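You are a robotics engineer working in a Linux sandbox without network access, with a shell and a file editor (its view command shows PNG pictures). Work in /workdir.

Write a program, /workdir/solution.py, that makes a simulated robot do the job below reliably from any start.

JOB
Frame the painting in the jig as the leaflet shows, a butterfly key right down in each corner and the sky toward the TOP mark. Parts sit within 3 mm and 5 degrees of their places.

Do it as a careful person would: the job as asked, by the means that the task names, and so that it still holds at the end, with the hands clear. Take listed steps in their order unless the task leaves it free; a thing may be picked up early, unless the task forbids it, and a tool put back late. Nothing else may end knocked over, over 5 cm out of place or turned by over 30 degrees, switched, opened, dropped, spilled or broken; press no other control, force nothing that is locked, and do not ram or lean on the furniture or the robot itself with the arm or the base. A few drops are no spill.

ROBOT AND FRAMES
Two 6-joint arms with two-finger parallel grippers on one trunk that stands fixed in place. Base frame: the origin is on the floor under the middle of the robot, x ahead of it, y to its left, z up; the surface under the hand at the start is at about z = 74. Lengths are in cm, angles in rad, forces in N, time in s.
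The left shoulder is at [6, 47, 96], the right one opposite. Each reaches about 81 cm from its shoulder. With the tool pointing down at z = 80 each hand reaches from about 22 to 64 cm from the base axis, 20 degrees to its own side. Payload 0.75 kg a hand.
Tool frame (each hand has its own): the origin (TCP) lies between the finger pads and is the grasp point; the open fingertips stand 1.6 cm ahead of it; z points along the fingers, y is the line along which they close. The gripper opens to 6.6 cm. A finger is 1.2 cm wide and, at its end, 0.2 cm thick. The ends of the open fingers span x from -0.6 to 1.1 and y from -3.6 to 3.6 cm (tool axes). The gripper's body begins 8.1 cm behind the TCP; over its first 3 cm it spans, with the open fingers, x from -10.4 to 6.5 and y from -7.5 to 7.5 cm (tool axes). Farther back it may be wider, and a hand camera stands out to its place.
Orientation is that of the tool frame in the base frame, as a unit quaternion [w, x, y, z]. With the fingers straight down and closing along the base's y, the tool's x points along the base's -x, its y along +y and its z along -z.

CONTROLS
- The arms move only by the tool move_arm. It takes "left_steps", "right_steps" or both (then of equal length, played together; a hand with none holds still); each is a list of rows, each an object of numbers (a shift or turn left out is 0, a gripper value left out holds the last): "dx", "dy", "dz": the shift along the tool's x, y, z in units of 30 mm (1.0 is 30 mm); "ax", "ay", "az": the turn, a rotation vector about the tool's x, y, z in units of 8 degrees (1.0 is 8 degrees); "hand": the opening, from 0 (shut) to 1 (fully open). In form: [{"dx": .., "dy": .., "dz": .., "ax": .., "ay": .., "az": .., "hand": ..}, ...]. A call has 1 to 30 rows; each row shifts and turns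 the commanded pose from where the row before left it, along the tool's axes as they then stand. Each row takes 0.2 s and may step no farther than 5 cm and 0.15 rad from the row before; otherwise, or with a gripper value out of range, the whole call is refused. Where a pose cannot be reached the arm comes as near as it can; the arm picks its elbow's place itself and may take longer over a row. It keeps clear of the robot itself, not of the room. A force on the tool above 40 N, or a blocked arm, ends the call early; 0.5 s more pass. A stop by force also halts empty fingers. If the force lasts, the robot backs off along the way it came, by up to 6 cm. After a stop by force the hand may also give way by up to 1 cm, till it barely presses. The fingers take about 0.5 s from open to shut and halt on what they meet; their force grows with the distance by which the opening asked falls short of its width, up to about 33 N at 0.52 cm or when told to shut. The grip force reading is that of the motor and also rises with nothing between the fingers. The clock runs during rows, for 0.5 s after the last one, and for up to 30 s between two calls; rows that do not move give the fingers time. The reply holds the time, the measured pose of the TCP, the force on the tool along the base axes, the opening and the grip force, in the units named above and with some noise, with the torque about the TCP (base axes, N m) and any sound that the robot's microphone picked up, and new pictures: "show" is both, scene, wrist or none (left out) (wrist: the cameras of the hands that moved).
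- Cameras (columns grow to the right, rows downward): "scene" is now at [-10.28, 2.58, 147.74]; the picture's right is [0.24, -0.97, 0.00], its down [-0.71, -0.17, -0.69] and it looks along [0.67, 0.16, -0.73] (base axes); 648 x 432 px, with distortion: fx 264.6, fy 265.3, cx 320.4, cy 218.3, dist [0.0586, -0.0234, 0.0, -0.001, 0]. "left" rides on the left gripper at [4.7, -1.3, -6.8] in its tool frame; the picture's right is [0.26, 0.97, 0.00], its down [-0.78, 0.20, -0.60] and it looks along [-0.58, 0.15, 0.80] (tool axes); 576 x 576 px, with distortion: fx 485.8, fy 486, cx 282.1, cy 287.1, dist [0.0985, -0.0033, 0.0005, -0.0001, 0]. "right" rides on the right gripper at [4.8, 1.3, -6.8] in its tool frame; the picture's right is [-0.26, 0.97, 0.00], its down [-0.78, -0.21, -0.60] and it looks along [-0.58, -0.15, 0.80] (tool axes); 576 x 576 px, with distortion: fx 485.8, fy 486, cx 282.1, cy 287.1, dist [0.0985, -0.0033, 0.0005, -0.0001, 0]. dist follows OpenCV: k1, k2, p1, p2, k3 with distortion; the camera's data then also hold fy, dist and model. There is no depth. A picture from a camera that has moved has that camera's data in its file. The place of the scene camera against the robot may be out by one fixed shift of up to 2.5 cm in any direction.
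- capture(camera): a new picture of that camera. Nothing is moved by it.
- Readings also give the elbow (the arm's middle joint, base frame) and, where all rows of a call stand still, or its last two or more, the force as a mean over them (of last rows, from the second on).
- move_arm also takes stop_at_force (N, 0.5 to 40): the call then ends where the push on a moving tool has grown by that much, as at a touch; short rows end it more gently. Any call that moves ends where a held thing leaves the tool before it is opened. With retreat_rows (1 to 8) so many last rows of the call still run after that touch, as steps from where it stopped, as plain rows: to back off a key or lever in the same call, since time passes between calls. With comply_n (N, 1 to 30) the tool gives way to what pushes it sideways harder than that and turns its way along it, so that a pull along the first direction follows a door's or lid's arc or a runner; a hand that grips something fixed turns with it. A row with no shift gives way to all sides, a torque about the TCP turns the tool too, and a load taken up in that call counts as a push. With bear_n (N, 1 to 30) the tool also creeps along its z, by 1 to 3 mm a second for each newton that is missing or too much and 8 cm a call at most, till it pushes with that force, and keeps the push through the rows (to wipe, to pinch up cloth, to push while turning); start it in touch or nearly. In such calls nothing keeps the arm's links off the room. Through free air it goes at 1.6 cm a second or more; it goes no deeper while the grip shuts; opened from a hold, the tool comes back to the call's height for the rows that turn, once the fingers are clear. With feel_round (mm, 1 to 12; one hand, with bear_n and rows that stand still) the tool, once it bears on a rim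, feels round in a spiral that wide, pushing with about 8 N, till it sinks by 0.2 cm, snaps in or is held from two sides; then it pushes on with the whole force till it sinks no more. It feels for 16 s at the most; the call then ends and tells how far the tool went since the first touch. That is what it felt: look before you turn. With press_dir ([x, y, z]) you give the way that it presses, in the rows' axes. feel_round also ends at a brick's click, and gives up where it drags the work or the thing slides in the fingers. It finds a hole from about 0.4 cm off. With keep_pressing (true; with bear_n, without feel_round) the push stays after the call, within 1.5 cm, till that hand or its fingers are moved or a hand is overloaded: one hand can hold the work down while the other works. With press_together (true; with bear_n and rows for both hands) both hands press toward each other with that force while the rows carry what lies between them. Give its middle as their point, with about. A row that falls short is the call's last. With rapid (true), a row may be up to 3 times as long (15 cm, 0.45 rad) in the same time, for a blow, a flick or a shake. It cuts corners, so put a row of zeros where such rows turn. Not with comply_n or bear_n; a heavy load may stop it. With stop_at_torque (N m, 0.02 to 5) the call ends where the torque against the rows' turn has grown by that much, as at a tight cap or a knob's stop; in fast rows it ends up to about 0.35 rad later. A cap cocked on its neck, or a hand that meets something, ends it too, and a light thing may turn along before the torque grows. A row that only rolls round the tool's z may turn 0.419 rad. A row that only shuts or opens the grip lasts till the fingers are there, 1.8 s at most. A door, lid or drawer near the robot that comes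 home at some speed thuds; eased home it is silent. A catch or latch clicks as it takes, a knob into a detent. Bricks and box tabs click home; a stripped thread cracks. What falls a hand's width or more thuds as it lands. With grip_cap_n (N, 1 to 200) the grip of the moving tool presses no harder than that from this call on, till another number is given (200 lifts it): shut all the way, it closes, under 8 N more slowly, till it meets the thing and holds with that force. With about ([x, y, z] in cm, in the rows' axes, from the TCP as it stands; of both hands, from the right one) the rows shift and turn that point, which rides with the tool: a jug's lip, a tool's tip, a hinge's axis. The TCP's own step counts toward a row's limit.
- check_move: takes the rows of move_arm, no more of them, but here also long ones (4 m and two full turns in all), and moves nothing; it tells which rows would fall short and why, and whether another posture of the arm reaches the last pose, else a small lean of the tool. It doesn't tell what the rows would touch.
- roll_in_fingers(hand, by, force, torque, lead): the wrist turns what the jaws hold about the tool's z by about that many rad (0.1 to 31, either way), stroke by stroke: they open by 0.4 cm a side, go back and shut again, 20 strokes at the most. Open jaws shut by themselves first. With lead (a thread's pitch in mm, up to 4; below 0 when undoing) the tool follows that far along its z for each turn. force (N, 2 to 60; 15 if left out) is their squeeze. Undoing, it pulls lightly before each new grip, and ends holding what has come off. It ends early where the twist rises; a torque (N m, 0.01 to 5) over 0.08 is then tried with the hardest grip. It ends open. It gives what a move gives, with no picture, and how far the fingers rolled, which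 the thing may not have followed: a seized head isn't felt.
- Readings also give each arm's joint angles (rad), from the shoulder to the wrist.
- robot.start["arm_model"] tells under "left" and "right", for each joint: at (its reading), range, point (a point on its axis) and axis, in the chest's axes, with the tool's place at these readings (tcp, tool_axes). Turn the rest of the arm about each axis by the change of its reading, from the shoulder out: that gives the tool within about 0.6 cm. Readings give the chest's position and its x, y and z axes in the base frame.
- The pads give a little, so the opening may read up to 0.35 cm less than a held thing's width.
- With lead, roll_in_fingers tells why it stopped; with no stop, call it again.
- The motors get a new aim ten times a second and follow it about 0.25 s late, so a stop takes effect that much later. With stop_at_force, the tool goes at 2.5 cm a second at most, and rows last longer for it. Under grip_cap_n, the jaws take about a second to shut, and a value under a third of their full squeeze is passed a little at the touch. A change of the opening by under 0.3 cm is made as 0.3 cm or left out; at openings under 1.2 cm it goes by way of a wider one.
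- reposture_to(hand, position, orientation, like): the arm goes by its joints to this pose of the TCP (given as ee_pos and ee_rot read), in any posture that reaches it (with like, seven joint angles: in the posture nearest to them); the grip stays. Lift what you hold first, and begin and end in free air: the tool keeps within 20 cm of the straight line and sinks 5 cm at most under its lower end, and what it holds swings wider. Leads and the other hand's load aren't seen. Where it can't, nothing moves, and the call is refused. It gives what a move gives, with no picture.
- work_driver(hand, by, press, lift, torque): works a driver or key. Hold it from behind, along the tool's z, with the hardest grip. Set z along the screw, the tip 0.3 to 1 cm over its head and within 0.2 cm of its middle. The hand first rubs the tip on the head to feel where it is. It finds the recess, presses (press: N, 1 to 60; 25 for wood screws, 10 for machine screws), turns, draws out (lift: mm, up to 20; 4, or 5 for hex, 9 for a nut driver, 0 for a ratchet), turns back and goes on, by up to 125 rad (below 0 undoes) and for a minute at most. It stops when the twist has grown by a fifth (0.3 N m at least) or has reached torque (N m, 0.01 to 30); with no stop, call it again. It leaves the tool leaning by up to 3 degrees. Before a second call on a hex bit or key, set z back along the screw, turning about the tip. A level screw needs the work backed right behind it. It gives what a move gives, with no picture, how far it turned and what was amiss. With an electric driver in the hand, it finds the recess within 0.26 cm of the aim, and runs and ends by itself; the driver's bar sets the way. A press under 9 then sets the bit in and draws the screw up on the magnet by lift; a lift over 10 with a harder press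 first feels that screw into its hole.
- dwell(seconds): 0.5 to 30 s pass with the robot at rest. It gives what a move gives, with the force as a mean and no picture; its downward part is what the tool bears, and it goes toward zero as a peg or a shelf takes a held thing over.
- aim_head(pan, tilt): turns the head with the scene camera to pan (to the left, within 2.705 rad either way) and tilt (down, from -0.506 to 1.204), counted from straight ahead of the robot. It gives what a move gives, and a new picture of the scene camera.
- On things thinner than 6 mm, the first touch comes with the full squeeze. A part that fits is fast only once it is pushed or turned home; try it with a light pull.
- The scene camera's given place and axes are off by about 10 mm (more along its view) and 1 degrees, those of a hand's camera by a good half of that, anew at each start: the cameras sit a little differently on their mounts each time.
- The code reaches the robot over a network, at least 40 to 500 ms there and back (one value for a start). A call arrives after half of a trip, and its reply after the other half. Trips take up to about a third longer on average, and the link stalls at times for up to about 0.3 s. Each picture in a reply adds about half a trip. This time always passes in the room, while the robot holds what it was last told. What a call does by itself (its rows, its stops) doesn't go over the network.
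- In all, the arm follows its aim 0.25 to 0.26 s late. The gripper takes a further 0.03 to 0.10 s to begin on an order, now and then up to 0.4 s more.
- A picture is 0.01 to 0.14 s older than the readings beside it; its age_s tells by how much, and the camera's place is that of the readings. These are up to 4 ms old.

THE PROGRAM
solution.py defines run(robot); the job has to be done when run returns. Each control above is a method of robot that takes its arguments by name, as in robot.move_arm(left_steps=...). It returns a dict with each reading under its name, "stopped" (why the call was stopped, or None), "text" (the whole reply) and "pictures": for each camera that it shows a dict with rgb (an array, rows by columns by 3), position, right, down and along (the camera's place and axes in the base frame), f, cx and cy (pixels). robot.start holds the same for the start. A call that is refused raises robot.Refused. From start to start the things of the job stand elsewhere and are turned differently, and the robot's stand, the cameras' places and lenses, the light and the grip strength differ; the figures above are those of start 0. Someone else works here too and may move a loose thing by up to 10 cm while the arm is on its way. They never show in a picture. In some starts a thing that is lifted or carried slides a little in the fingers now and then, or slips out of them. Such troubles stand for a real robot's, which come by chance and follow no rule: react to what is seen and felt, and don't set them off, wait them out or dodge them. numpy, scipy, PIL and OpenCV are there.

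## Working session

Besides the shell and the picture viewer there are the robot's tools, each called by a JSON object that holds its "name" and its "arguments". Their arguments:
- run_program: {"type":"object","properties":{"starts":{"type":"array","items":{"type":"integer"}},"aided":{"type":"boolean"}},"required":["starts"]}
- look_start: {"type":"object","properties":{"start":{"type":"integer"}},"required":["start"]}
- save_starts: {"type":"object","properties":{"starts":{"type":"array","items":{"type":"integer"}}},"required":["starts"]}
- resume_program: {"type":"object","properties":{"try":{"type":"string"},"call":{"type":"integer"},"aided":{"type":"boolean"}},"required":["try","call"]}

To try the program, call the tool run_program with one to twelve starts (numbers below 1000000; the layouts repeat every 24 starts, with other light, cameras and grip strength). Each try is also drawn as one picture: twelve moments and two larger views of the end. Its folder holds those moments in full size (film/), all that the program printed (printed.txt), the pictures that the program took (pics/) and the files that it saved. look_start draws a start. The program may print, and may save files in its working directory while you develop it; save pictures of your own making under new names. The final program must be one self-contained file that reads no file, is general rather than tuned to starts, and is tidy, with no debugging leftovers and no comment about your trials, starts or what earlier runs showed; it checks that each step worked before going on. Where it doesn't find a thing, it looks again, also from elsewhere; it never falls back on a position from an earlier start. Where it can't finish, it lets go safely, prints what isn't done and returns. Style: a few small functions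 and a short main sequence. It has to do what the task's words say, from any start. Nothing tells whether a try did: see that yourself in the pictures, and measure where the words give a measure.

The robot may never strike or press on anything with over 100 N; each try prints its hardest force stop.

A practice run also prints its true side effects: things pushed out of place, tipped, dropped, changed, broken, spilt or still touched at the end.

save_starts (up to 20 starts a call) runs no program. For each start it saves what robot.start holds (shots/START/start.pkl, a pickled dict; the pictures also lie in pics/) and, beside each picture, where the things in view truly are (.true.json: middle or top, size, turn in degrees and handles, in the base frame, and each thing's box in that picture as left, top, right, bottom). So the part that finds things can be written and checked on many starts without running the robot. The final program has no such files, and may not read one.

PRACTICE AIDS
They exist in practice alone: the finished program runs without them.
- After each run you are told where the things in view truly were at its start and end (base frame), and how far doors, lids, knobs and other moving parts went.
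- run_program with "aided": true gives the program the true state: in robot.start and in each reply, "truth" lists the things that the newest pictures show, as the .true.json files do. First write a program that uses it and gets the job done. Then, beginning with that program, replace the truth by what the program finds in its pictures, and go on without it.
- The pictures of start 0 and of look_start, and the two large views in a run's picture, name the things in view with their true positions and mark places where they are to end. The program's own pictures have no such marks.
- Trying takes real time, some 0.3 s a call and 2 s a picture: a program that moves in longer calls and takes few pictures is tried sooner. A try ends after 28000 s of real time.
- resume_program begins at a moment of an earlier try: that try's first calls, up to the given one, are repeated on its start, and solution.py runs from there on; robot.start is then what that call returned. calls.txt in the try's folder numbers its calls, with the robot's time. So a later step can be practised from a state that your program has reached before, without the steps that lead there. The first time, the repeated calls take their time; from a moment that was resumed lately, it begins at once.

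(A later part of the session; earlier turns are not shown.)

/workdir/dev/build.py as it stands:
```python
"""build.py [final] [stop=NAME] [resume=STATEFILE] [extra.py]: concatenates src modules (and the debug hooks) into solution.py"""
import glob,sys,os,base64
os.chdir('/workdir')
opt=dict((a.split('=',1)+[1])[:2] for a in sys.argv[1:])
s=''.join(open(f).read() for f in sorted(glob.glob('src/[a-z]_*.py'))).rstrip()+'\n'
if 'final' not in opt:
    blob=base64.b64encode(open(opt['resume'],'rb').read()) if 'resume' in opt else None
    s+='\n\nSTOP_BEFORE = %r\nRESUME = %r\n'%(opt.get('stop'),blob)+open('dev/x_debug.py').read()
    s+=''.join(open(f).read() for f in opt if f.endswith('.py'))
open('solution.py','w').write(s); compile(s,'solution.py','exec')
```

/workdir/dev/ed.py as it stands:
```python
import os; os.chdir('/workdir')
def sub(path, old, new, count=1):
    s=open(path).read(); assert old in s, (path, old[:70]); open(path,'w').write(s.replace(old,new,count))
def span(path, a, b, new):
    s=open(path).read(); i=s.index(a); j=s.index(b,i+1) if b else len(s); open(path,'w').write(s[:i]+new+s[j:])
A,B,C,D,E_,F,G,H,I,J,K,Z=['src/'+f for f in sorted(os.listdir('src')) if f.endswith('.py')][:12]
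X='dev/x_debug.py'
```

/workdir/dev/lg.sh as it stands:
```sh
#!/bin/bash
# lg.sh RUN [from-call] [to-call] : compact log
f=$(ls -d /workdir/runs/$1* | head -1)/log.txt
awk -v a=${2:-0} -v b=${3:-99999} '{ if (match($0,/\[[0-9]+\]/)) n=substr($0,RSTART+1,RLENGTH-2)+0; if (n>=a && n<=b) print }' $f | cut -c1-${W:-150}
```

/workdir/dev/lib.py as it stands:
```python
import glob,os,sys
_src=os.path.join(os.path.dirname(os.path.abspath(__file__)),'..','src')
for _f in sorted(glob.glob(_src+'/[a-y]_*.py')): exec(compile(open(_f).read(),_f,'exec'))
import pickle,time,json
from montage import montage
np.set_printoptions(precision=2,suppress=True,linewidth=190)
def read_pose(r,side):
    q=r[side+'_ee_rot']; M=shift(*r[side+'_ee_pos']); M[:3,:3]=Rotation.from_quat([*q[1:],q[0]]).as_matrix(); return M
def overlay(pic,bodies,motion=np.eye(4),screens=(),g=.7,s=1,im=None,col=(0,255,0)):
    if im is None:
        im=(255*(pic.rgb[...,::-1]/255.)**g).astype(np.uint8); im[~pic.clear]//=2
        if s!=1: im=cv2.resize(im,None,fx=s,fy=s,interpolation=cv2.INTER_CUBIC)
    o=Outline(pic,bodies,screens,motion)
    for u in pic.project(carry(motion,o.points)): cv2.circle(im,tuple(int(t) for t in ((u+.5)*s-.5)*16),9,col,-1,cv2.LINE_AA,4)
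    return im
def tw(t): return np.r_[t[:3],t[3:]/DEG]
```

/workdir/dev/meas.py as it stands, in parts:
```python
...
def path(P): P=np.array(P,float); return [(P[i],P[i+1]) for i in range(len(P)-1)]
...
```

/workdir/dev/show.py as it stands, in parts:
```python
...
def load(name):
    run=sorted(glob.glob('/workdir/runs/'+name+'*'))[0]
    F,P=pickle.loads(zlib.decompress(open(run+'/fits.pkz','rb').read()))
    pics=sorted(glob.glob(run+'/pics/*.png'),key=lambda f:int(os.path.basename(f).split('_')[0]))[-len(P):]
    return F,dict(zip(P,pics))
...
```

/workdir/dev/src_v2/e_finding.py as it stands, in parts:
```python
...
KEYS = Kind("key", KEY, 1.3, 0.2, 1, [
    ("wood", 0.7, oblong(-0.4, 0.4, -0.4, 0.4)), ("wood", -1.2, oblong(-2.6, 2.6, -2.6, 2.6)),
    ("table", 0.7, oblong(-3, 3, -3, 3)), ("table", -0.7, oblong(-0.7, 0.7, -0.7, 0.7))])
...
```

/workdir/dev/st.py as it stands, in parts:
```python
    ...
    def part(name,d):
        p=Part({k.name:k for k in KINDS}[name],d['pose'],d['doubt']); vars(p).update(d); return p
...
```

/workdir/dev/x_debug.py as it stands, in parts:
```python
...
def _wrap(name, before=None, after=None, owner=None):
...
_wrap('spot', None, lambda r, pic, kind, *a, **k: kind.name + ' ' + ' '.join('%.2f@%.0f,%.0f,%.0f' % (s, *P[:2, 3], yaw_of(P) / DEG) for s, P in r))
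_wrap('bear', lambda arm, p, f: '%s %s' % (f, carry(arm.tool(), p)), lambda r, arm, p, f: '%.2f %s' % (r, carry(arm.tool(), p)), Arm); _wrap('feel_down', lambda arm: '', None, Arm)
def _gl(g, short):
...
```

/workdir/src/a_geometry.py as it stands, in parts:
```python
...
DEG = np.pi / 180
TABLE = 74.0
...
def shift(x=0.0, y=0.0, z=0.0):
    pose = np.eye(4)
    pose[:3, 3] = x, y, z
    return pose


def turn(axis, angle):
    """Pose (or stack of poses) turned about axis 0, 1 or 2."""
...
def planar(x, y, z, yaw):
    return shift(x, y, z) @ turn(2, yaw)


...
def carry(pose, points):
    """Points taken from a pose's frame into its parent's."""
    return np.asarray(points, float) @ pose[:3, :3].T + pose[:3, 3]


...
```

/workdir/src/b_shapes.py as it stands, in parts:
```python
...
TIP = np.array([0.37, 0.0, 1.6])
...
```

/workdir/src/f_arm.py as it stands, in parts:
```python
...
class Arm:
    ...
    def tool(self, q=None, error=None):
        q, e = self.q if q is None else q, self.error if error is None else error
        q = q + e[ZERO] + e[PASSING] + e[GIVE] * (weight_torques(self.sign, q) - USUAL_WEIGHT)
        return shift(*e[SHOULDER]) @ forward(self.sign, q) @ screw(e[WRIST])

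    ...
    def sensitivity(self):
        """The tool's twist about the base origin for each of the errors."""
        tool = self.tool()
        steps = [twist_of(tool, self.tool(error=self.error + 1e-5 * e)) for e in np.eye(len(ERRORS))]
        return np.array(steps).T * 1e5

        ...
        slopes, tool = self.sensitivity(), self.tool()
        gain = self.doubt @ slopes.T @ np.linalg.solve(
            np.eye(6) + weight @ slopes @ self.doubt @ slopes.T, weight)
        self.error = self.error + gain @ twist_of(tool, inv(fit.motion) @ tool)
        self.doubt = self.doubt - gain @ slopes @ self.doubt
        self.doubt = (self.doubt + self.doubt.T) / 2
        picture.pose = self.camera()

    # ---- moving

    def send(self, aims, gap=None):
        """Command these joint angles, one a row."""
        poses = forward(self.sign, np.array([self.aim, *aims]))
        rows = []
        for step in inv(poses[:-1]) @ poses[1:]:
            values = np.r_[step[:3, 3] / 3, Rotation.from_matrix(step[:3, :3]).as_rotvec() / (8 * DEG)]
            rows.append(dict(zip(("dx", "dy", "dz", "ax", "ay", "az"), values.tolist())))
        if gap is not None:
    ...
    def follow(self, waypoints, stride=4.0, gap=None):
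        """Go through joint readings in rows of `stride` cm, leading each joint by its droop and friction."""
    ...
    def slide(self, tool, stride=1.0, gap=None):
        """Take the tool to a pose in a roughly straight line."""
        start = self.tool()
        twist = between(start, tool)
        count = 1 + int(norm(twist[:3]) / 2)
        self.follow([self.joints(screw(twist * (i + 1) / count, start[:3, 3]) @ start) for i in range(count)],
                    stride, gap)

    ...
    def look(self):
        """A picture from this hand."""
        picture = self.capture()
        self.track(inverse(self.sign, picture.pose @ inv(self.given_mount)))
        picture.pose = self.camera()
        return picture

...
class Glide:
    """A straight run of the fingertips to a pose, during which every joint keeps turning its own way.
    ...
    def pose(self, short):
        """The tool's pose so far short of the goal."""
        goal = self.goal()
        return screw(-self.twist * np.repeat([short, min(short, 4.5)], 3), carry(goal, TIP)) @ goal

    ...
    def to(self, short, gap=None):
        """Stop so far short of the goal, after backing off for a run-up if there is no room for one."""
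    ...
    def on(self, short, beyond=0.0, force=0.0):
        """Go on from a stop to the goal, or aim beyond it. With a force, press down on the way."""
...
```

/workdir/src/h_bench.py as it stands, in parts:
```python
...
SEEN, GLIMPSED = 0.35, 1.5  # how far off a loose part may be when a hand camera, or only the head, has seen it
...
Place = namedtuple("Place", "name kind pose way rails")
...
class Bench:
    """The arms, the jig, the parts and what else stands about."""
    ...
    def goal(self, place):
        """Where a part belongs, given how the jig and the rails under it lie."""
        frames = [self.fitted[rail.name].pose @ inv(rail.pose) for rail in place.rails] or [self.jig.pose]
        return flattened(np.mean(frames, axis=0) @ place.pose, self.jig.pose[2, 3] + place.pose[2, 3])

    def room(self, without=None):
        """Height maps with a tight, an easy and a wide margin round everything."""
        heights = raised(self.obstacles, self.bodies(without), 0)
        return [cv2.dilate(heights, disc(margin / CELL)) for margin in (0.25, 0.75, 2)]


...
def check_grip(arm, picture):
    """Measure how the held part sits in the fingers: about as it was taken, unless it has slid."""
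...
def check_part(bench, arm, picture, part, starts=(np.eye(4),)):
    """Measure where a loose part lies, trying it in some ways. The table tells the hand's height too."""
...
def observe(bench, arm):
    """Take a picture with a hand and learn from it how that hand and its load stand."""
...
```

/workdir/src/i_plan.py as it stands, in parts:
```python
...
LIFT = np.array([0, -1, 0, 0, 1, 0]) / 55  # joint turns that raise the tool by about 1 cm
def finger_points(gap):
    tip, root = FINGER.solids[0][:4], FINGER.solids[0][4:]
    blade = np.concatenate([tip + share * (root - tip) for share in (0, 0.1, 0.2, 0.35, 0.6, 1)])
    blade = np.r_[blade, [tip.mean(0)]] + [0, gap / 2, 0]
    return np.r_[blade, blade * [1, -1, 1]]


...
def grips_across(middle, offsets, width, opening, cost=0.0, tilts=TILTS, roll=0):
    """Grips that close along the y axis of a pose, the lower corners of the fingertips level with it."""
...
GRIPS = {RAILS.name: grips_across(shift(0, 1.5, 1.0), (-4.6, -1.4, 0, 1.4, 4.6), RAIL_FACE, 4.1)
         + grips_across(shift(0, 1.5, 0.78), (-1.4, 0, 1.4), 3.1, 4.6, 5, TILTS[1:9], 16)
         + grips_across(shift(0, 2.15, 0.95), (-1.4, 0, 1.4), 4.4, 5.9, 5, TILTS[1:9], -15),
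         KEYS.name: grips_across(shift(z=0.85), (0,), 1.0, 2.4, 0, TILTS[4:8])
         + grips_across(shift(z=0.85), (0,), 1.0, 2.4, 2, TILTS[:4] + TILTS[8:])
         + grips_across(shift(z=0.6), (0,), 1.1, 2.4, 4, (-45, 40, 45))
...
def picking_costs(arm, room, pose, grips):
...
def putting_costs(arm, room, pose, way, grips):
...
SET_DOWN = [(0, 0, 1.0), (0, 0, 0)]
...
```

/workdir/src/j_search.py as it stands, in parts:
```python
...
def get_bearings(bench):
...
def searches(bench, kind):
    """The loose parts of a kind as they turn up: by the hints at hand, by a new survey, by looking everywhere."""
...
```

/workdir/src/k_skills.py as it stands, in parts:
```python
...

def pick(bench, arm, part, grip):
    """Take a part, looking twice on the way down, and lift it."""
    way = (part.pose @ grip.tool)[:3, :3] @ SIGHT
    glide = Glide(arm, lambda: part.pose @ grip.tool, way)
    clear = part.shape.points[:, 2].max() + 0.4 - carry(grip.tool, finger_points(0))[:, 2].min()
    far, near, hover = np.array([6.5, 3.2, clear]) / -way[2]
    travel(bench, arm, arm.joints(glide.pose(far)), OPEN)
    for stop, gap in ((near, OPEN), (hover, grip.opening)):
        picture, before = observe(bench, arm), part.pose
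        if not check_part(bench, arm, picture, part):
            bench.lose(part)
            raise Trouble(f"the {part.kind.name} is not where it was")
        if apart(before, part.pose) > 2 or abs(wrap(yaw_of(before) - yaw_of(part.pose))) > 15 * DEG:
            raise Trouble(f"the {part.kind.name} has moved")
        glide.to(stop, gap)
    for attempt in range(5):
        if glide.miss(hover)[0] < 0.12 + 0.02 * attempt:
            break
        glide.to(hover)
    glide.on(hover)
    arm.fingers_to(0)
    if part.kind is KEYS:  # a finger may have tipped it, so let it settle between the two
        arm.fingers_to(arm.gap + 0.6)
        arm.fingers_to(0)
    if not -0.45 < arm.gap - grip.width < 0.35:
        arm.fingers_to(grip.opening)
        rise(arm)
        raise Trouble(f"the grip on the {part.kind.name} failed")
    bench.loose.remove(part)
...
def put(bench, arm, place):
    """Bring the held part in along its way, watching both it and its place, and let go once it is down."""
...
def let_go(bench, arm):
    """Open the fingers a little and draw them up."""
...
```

View /workdir/dev/m.png

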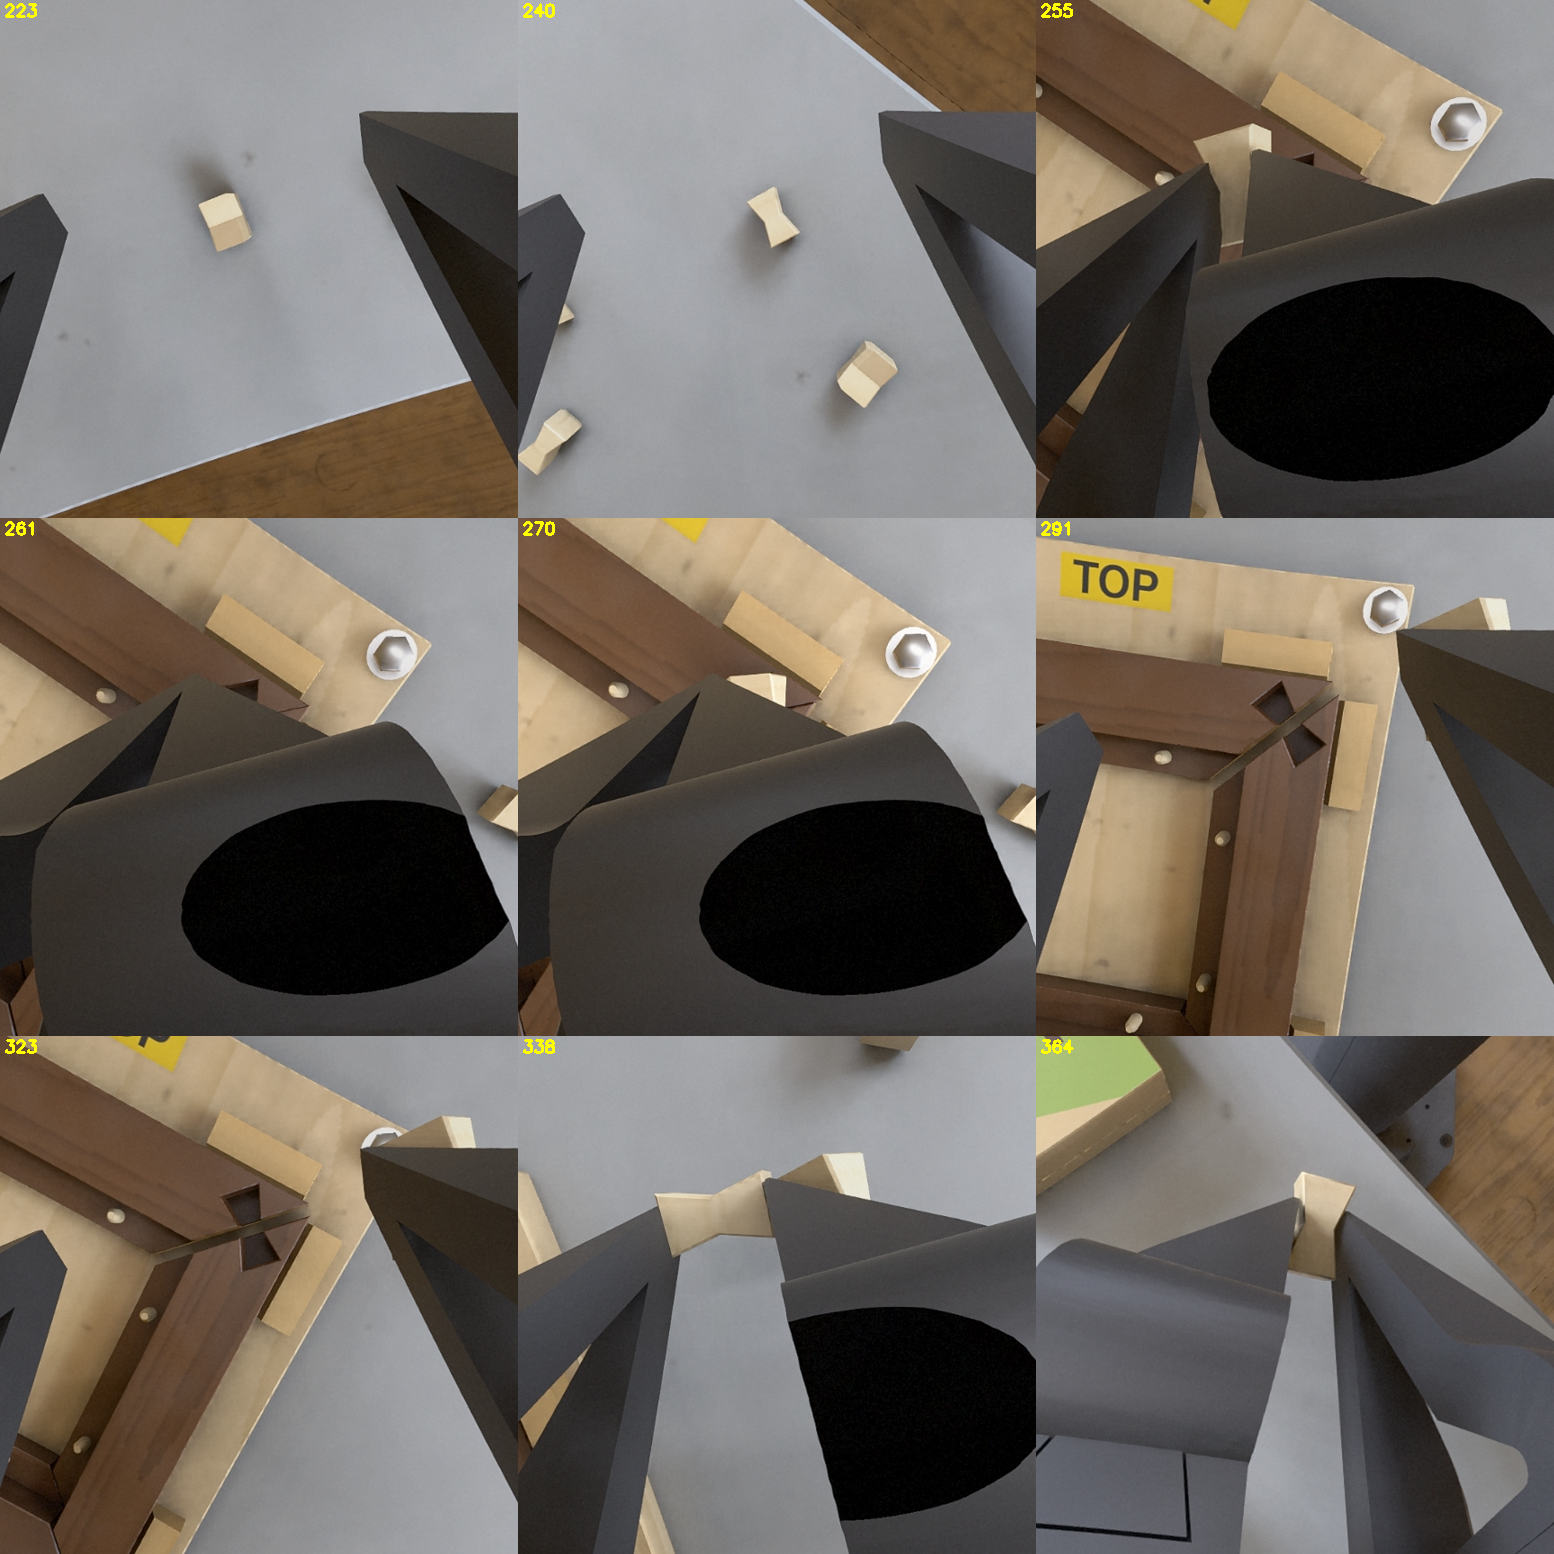

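```bash
cd /workdir; cat > /tmp/e2.py <<'E'
import sys; sys.path.insert(0,'/workdir/dev')
from ed import *
sub(F,'''    # ---- moving
''','''    def learn_height(self, point, height):
        """Take in how high a point of the tool truly is."""
        x, y, z = carry(self.tool(), point)
        slopes = np.array([0, 0, 1, y, -x, 0]) @ self.sensitivity()
        gain = self.doubt @ slopes / (slopes @ self.doubt @ slopes + 0.04 ** 2)
        self.error, self.doubt = self.error + gain * (height - z), self.doubt - np.outer(gain, slopes @ self.doubt)

    # ---- moving
''')
sub(K,'''def pick(bench''','''def feel_floor(arm, floor):
    """Lower the open fingertips onto what a part stands on, which tells how high the hand is."""
    tips, start = finger_points(arm.gap), arm.tool()
    heights = carry(start, tips)[:, 2]
    lowest = tips[heights < heights.min() + 0.1].mean(0)
    arm.slide(shift(z=floor - 1.2 - heights.min()) @ start, 0.4)
    arm.learn_height(lowest, floor - 0.04)
    arm.slide(start)


def pick(bench''')
sub(K,'''        glide.to(stop, gap)
    for attempt in range(5):
''','''        glide.to(stop, gap)
    if part.kind is KEYS:
        feel_floor(arm, part.pose[2, 3])
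        glide.to(hover)
        check_part(bench, arm, observe(bench, arm), part)
    for attempt in range(5):
''')
sub(X,"_wrap('feel_down'","_wrap('learn_height', lambda arm, p, h: '%.2f' % (carry(arm.tool(), p)[2] - h), lambda r, arm, p, h: '%.2f F%s' % (carry(arm.tool(), p)[2] - h, _ST['reply'].get(arm.side + '_contact_force')), Arm); _wrap('feel_down'")
E
python3 /tmp/e2.py; cat > dev/x_griptest.py <<'E'
def _truth_near(p):
    return [(t['centre'], t['yaw'], t['tilt']) for t in (_ST.get('truth') or []) if norm(np.array(t['centre']) - p) < 5 and t['name'] == 'butterfly key']
def _run(robot):
    bench = Bench(robot); get_bearings(bench); arm = bench.arms[1]
    key = min((p for p in next(searches(bench, KEYS))), key=lambda p: norm(p.pose[:2, 3] - (55, -18)))
    spot_ = Place('table', KEYS, inv(bench.jig.pose) @ planar(58, -37, TABLE, 11 * DEG), SET_DOWN, ())
    grips = GRIPS[KEYS.name]; room = bench.room(key); best = []
    for way in (spot_, spot_._replace(pose=spot_.pose @ turn(2, np.pi))):
        c = np.array([g.cost for g in grips]) + picking_costs(arm, room, key.pose, grips) + putting_costs(arm, room, bench.goal(way), way.way, grips)
        best.append((c.min(), grips[c.argmin()], way))
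    _, g, spot_ = min(best, key=lambda b: b[0])
    pick(bench, arm, key, g); put(bench, arm, spot_)
    for tilt, us in TESTS:
        for u, z in us:
            gs = grips_across(shift(z=z), (0,), 1.0, 2.4, 0, (tilt,))
            gs = [g._replace(tool=g.tool @ shift(*TIP) @ turn(1, tilt * DEG) @ shift(-u + 0.3 * np.tan(tilt * DEG)) @ turn(1, -tilt * DEG) @ shift(*-TIP)) for g in gs]
            c = picking_costs(arm, bench.room(key), key.pose, gs)
            if not np.isfinite(c.min()): print('infeasible', tilt); continue
            g = gs[c.argmin()]
            try:
                pick(bench, arm, key, g)
                taken = arm.grip.copy(); pic = arm.look(); tr = _truth_near(carry(arm.tool(), TIP)); check_grip(arm, pic)
                f = (inv(g.tool) @ [1, 0, 0, 0])[0]; head = np.sign(g.tool[0, 0]) * -1
                tip0, tip1 = carry(inv(taken), TIP), carry(inv(arm.grip), TIP)
                print('tilt %d u %.2f z %.2f | plan u %.2f z %.2f | seen u %.2f z %.2f rot %s | gap %.2f truth %s call %d' % (tilt, u, z, head * tip0[0], tip0[2], head * tip1[0], tip1[2],
                      (Rotation.from_matrix((inv(taken) @ arm.grip)[:3, :3]).as_rotvec() / DEG).round(1), arm.gap, tr, _N['call']))
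                arm.grip = taken
                glide = Glide(arm, lambda: bench.goal(spot_) @ inv(arm.grip), np.array([0, 0, -1.0]))
                glide.to(1.0); glide.on(1.0, 0.15); let_go(bench, arm)
            except Trouble as e:
                print('tilt %d u %.2f z %.2f' % (tilt, u, z), e, arm.gap)
                if arm.held: arm.held = None; bench.loose.append(key)
                key.doubt = SEEN
                if key not in bench.loose: return
_us = [(u, 0.85) for u in (-0.45, -0.25, 0, 0.2, 0.45)]
TESTS = [(0, _us + [(0, 0.3)]), (30, [(u, 0.85) for u in (0, 0.2, 0.4, 0.6, -0.2)] + [(0.3, 0.55)]), (-30, [(u, 0.85) for u in (-0.2, -0.4, -0.6, 0, -0.8)] + [(-0.4, 0.55)])]
E
python3 dev/build.py resume=runs/028_start41/state_190.pkz dev/x_griptest.py; ls runs/028_start41/*.pkz
```

```text
runs/028_start41/fits.pkz
runs/028_start41/state_132.pkz
runs/028_start41/state_190.pkz
runs/028_start41/state_237.pkz
runs/028_start41/state_28.pkz
runs/028_start41/state_300.pkz
runs/028_start41/state_356.pkz
runs/028_start41/state_413.pkz
runs/028_start41/state_481.pkz
runs/028_start41/state_63.pkz
runs/028_start41/state_92.pkz
```

{"name": "resume_program", "arguments": {"try": "028_start41", "call": 190, "aided": true}}

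```text
start 41: the program ran to its end; ended at 666 s after 176 calls; force stops 0; side effects: none; picture: runs/029_start41/film.png
truly, at the start (base frame, cm): walnut rail middle [33.0, 20.0, 74.9], turned -7.0 degrees; butterfly key middle [51.1, -11.5, 74.8], turned -134.0 degrees; walnut rail middle [36.5, 27.7, 74.9], turned 0.0 degrees; butterfly key middle [56.8, -17.1, 74.8], turned -103.0 degrees; walnut rail middle [44.9, 38.9, 74.9], turned -4.0 degrees; butterfly key middle [50.3, -18.1, 74.8], turned 110.0 degrees; walnut rail middle [53.9, 23.9, 74.9], turned 86.0 degrees; butterfly key middle [68.1, -29.9, 74.8], turned 154.0 degrees; barn panel middle [50.9, -27.6, 75.0], turned 107.0 degrees; spruce panel middle [37.5, -14.9, 75.0], turned -83.0 degrees; carrier end middle [51.0, 55.5, 81.5], turned -180.0 degrees; floor slat middle [35.7, 49.3, 74.7], turned -1.0 degrees; floor slat middle [35.7, 55.9, 74.7], turned 1.0 degrees; soccer ball middle [72.6, 45.0, 84.2], turned -131.0 degrees; floor slat middle [35.7, 62.5, 74.7], turned 0.0 degrees; frame leaflet middle [76.5, -1.2, 87.3], turned -92.0 degrees
truly, at the end (base frame, cm): walnut rail middle [52.2, 2.9, 76.1], turned 90.0 degrees; butterfly key middle [51.1, -11.5, 74.8], turned -134.0 degrees; walnut rail middle [45.3, 9.8, 76.1], turned -180.0 degrees; butterfly key middle [59.6, -36.0, 74.8], turned -166.0 degrees; walnut rail middle [45.2, -3.9, 76.1], turned 0.0 degrees; butterfly key middle [50.3, -18.1, 74.8], turned 110.0 degrees; walnut rail middle [38.2, 3.0, 76.1], turned -90.0 degrees; butterfly key middle [68.1, -29.9, 74.8], turned 154.0 degrees; barn panel middle [50.9, -27.6, 75.0], turned 107.0 degrees; spruce panel middle [37.5, -14.9, 75.0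], turned -83.0 degrees; floor slat middle [35.7, 49.3, 74.7], turned -1.0 degrees; floor slat middle [35.7, 55.9, 74.7], turned 1.0 degrees; floor slat middle [35.7, 62.5, 74.7], turned 0.0 degrees; bit holder middle [31.7, 70.5, 74.8], turned 0.0 degrees; carrier end middle [51.0, 55.5, 81.5], turned -180.0 degrees; frame leaflet middle [76.5, -1.2, 87.3], turned -92.0 degrees
tilt 0 u -0.45 z 0.85 | plan u -0.43 z 0.88 | seen u -0.38 z 0.85 rot [ 0.5  1.6 -0.2] | gap 1.09 truth [([59.5, -36.4, 77.4], -169.0, 1)] call 245
tilt 0 u -0.25 z 0.85 | plan u -0.00 z 0.84 | seen u -0.09 z 0.82 rot [0.3 1.2 0.4] | gap 0.95 truth [([59.6, -36.3, 77.5], -168.0, 0)] call 267
tilt 0 u 0.00 z 0.85 | plan u 0.28 z 0.83 | seen u 0.08 z 0.84 rot [ 0.3 -0.1  0.2] | gap 0.96 truth [([59.8, -36.3, 77.3], -169.0, 1)] call 290
tilt 0 u 0.20 z 0.85 | plan u 0.53 z 0.73 | seen u 0.41 z 0.69 rot [ 0.3 -0.6 -0. ] | gap 1.12 truth [([59.9, -36.3, 77.4], -169.0, 1)] call 313
tilt 0 u 0.45 z 0.85 | plan u 0.54 z 0.88 | seen u 0.56 z 0.82 rot [ 0.4 -0.5  0.4] | gap 1.14 truth [([59.4, -36.0, 77.3], -168.0, 1)] call 336
tilt 0 u 0.00 z 0.30 | plan u 0.25 z 0.37 | seen u 0.29 z 0.36 rot [-0.7 -1.   2. ] | gap 1.09 truth [([59.5, -35.8, 77.5], -165.0, 2)] call 361
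infeasible 30
infeasible 30
infeasible 30
infeasible 30
infeasible 30
infeasible 30
infeasible -30
infeasible -30
infeasible -30
infeasible -30
infeasible -30
infeasible -30
```

```bash
cd /workdir; W=150 dev/lg.sh 029 246 314 | grep -v "align J\|align R\|route\|fingers_to" 
```

```text
[247] =to r 1.0 off [-0.06 -0.18 -0.27] [-0.2 -0.1 -0. ] F[ 1. -1.  2.]
[247] on r 1.0 off [-0.06 -0.18 -0.27] [-0.2 -0.1 -0. ] F[ 1. -1.  2.]
[248] =on r 0.0 off [ 0.   -0.19 -0.06] [-0.1  0.1 -0. ] F[ 0. -0.  5.]
[248] let_go (58.00 -37.19 73.94 y11.0 t0.2)
[250] pick right key (58.00 -37.19 74.00 y11.0 t0.0) tilt 0 x -0.2 w 1.0
    [252] =align K pic252 s0.60 n147 d[-0.1  -0.    0.09] r[-0.1  0.2  0. ]
  [252] =check_part True (57.90 -37.19 74.00 y11.0 t0.0)
  [254] =to r 3.3 off [ 0.03  0.08 -0.27] [ 0.3 -0.2 -0. ] F[-6. -1.  1.]
    [255] =align K pic255 s0.63 n179 d[-0.01 -0.01  0.09] r[-0.1  0.3 -0.1]
  [255] =check_part True (57.88 -37.20 74.00 y10.9 t0.0)
  [256] =to r 1.2 off [-0.02  0.15 -0.07] [-0.2 -0.1  0.4] F[-6. -1.  2.]
  [257] learn_height 0.06
  [257] =learn_height 0.01 F[-18.5, -3.6, 21.3]
  [260] =to r 1.2 off [ 0.   -0.02  0.15] [-0.1  0.  -0.2] F[-7. -1.  0.]
    [261] =align K pic261 s0.63 n196 d[-0.04 -0.    0.09] r[ 0.   0.4 -0.1]
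  [261] =check_part True (57.84 -37.21 74.00 y10.8 t0.0)
  [261] on r 1.2 off [ 0.04 -0.01  0.11] [-0.1  0.1 -0.1] F[-7. -1.  0.]
  [262] =on r 0.0 off [ 0.16 -0.   -0.03] [-0.   0.1  0.2] F[-7. -1.  1.]
[267] =align K pic267 s0.70 n172 d[0.07 0.   0.02] r[0.1 1.3 0.4]
[269] =to r 1.0 off [ 0.02 -0.16 -0.46] [-0.   0.2 -0.2] F[ 2. -0.  2.]
[269] on r 1.0 off [ 0.02 -0.16 -0.46] [-0.   0.2 -0.2] F[ 2. -0.  2.]
[270] =on r 0.0 off [ 0.06 -0.19 -0.02] [ 0.2  0.2 -0.4] F[ 3. -0.  4.]
[270] let_go (58.06 -37.19 73.98 y10.6 t0.2)
[272] pick right key (58.06 -37.19 74.00 y10.6 t0.0) tilt 0 x 0.0 w 1.0
    [274] =align K pic274 s0.61 n152 d[ 0.08 -0.    0.07] r[-0.   0.1  0.1]
  [274] =check_part True (58.12 -37.19 74.00 y10.7 t0.0)
  [276] =to r 3.3 off [ 0.    0.15 -0.22] [ 0.4 -0.   0.4] F[-7. -1.  0.]
    [277] =align K pic277 s0.62 n182 d[ 0.01 -0.    0.07] r[-0.1  0.3 -0. ]
  [277] =check_part True (58.12 -37.20 74.00 y10.7 t0.0)
  [279] =to r 1.2 off [ 0.03  0.07 -0.2 ] [-0.5 -0.1 -0.2] F[-7. -0.  1.]
  [280] learn_height 0.03
  [280] =learn_height 0.01 F[-17.7, -3.5, 20.2]
  [283] =to r 1.2 off [-0.04  0.03  0.16] [ 0.1  0.2 -0.1] F[-7. -1.  1.]
    [284] =align K pic284 s0.60 n199 d[-0.02 -0.02  0.08] r[-0.   0.3  0.1]
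  [284] =check_part True (58.10 -37.22 74.00 y10.7 t0.0)
  [284] on r 1.2 off [-0.    0.04  0.13] [ 0.1  0.2 -0.1] F[-7. -1.  1.]
  [285] =on r 0.0 off [ 0.09  0.03 -0.04] [ 0.3 -0.   0.1] F[-7. -2.  1.]
[290] =align K pic290 s0.71 n163 d[ 0.21 -0.01 -0.01] r[ 0.3 -0.1  0.2]
[292] =to r 1.0 off [ 0.06 -0.2  -0.26] [-0.2 -0.1 -0.3] F[2. 0. 1.]
[292] on r 1.0 off [ 0.06 -0.2  -0.26] [-0.2 -0.1 -0.3] F[2. 0. 1.]
[293] =on r 0.0 off [ 0.09 -0.22 -0.05] [-0.  -0.  -0.2] F[ 4. -0.  8.]
[293] let_go (58.09 -37.22 73.95 y10.8 t0.0)
[295] pick right key (58.09 -37.22 74.00 y10.8 t0.0) tilt 0 x 0.2 w 1.0
    [297] =align K pic297 s0.60 n148 d[0.21 0.03 0.07] r[0.  0.1 0.2]
  [297] =check_part True (58.28 -37.19 74.00 y11.0 t0.0)
  [298] =to r 3.3 off [-0.01  0.06 -0.32] [ 0.  -0.1  0.2] F[-6. -1.  1.]
    [299] =align K pic299 s0.61 n184 d[-0.01  0.01  0.04] r[-0.   0.3 -0.2]
  [299] =check_part True (58.26 -37.18 74.00 y10.8 t0.0)
  [300] =to r 1.2 off [0.07 0.09 0.12] [-0.1 -0.2  0.2] F[-6. -1.  1.]
  [301] learn_height 0.01
  [301] =learn_height 0.00 F[-10.6, -1.8, 19.8]
  [304] =to r 1.2 off [-0.15 -0.08 -0.03] [0.4 0.3 0.1] F[-7. -1.  1.]
    [305] =align K pic305 s0.62 n199 d[-0.01 -0.05  0.03] r[ 0.   0.3 -0.1]
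  [305] =check_part True (58.25 -37.23 74.00 y10.7 t0.0)
  [307] =to r 1.2 off [0.05 0.1  0.1 ] [ 0.2  0.1 -0.2] F[-7. -1.  2.]
  [307] on r 1.2 off [0.05 0.1  0.1 ] [ 0.2  0.1 -0.2] F[-7. -1.  2.]
  [308] =on r 0.0 off [ 0.07  0.05 -0.07] [-0.3 -0.  -0.1] F[-7. -1.  2.]
[313] =align K pic313 s0.66 n192 d[0.11 0.08 0.03] r[ 0.4 -0.5 -0. ]
```

```bash
cd /workdir; sed -i 's/floor - 1.2 - heights.min()/floor - 0.9 - heights.min()/' src/k_skills.py; python3 - <<'E'
import sys; sys.path.insert(0,'/workdir/dev')
from ed import *
T='dev/x_griptest.py'
sub(T,'planar(58, -37, TABLE, 11 * DEG)','planar(69, -38, TABLE, 8 * DEG)')
sub(T,"    pick(bench, arm, key, g); put(bench, arm, spot_)\n","    pick(bench, arm, key, g); put(bench, arm, spot_); bench.loose = [key]\n")
sub(T,"(55, -18)","(66, -30)")
sub(T,"    grips = GRIPS[KEYS.name]; room","    bench.loose = [key]; near = spot_._replace(pose=inv(bench.jig.pose) @ planar(58, -38, TABLE, 10 * DEG)); grips = GRIPS[KEYS.name]\n    c = np.array([g.cost for g in grips]) + picking_costs(arm, bench.room(key), key.pose, grips); cs = [(c + putting_costs(arm, bench.room(key), bench.goal(w), w.way, grips), w) for w in (near, near._replace(pose=near.pose @ turn(2, np.pi)))]; c, near = min(cs, key=lambda t: t[0].min()); pick(bench, arm, key, grips[c.argmin()]); put(bench, arm, near)\n    room")
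sub(T,"taken = arm.grip.copy(); pic","taken = arm.grip.copy(); q0 = arm.q; arm.follow([q0 + 4 * LIFT + [0.1, 0, 0, 0, 0, 0.3], q0]); pic")
span(T,"TESTS = ",None,"TESTS = [(30, [(u, 0.85) for u in (0.15, -0.1, 0.4)] + [(0.15, 0.55), (0.15, 1.05)]), (-30, [(u, 0.85) for u in (-0.15, 0.1, -0.4)] + [(-0.15, 0.55), (-0.15, 1.05)])]\n")
E
python3 dev/build.py resume=runs/028_start41/state_190.pkz dev/x_griptest.py
```

```text
(no output)
```

{"name": "resume_program", "arguments": {"try": "028_start41", "call": 190, "aided": true}}

```text
start 41: the program ran to its end; ended at 450 s after 39 calls; force stops 0; side effects: fr key3 on the floor; picture: runs/030_start41/film.png
truly, at the start (base frame, cm): walnut rail middle [33.0, 20.0, 74.9], turned -7.0 degrees; butterfly key middle [51.1, -11.5, 74.8], turned -134.0 degrees; walnut rail middle [36.5, 27.7, 74.9], turned 0.0 degrees; butterfly key middle [56.8, -17.1, 74.8], turned -103.0 degrees; walnut rail middle [44.9, 38.9, 74.9], turned -4.0 degrees; butterfly key middle [50.3, -18.1, 74.8], turned 110.0 degrees; walnut rail middle [53.9, 23.9, 74.9], turned 86.0 degrees; butterfly key middle [68.1, -29.9, 74.8], turned 154.0 degrees; barn panel middle [50.9, -27.6, 75.0], turned 107.0 degrees; spruce panel middle [37.5, -14.9, 75.0], turned -83.0 degrees; carrier end middle [51.0, 55.5, 81.5], turned -180.0 degrees; floor slat middle [35.7, 49.3, 74.7], turned -1.0 degrees; floor slat middle [35.7, 55.9, 74.7], turned 1.0 degrees; soccer ball middle [72.6, 45.0, 84.2], turned -131.0 degrees; floor slat middle [35.7, 62.5, 74.7], turned 0.0 degrees; frame leaflet middle [76.5, -1.2, 87.3], turned -92.0 degrees
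truly, at the end (base frame, cm): walnut rail middle [52.2, 2.9, 76.1], turned 90.0 degrees; butterfly key middle [51.1, -11.5, 74.8], turned -134.0 degrees; walnut rail middle [45.3, 9.8, 76.1], turned -180.0 degrees; butterfly key middle [56.8, -17.1, 74.8], turned -103.0 degrees; walnut rail middle [45.2, -3.9, 76.1], turned 0.0 degrees; butterfly key middle [50.3, -18.1, 74.8], turned 110.0 degrees; walnut rail middle [38.2, 3.0, 76.1], turned -90.0 degrees; barn panel middle [50.9, -27.6, 75.0], turned 107.0 degrees; spruce panel middle [37.5, -14.9, 75.0], turned -83.0 degrees; floor slat middle [35.7, 49.3, 74.7], turned -1.0 degrees; floor slat middle [35.7, 55.9, 74.7], turned 1.0 degrees; floor slat middle [35.7, 62.5, 74.7], turned 0.0 degrees; bit holder middle [31.7, 70.5, 74.8], turned 0.0 degrees; carrier end middle [51.0, 55.5, 81.5], turned -180.0 degrees; handle key middle [33.1, 79.2, 77.3], turned 0.0 degrees; frame leaflet middle [76.5, -1.2, 87.3], turned -92.0 degrees
Traceback (most recent call last):
  File "solution.py", line 1961, in run
    try: _run(r)
         ~~~~^^^
  File "solution.py", line 1978, in _run
    pick(bench, arm, key, g); put(bench, arm, spot_); bench.loose = [key]
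    ~~~~^^^^^^^^^^^^^^^^^^^^
  File "solution.py", line 1892, in g
    try: r = f(*a, **k)
             ~^^^^^^^^^
  File "solution.py", line 1596, in pick
    raise Trouble(f"the {part.kind.name} is not where it was")
<run_path>.Trouble: the key is not where it was
```

```bash
cd /workdir; W=150 dev/lg.sh 030 | grep "pick\|put\|let_go\|TROUBLE\|SOUND\|line_up"; python3 - <<'E'
import sys; sys.path.insert(0,'/workdir/dev')
from show import *
F,files=load('030'); print(list(files))
import os; os.system('python3 dev/show.py 030 %s o=0 s=0.7 cols=4'%' '.join(map(str,list(files)[-4:])))
E
```

```text
[199] pick right key (66.65 -30.66 74.00 y153.3 t0.0) tilt -30 x -0.0 w 2.2
[214] put table (58.00 -38.00 74.00 y10.0 t0.0)
  [224] =line_up (57.97 -37.90 74.98 y9.9 t0.5) truth [([59.4, -37.1, 75.7], 10.0, 1)]
  [225] let_go (58.04 -37.98 74.02 y9.9 t0.2)
      [226] SOUND ['heard: thud, thud, thud']
[227] pick right key (58.04 -37.98 74.00 y9.9 t0.0) tilt 20 x 0.1 w 1.0
  [229] TROUBLE the key is not where it was
    pick(bench, arm, key, g); put(bench, arm, spot_); bench.loose = [key]
  File "solution.py", line 1596, in pick
[2, 4, 196, 199, 201, 203, 209, 215, 218, 221, 224, 229]
```

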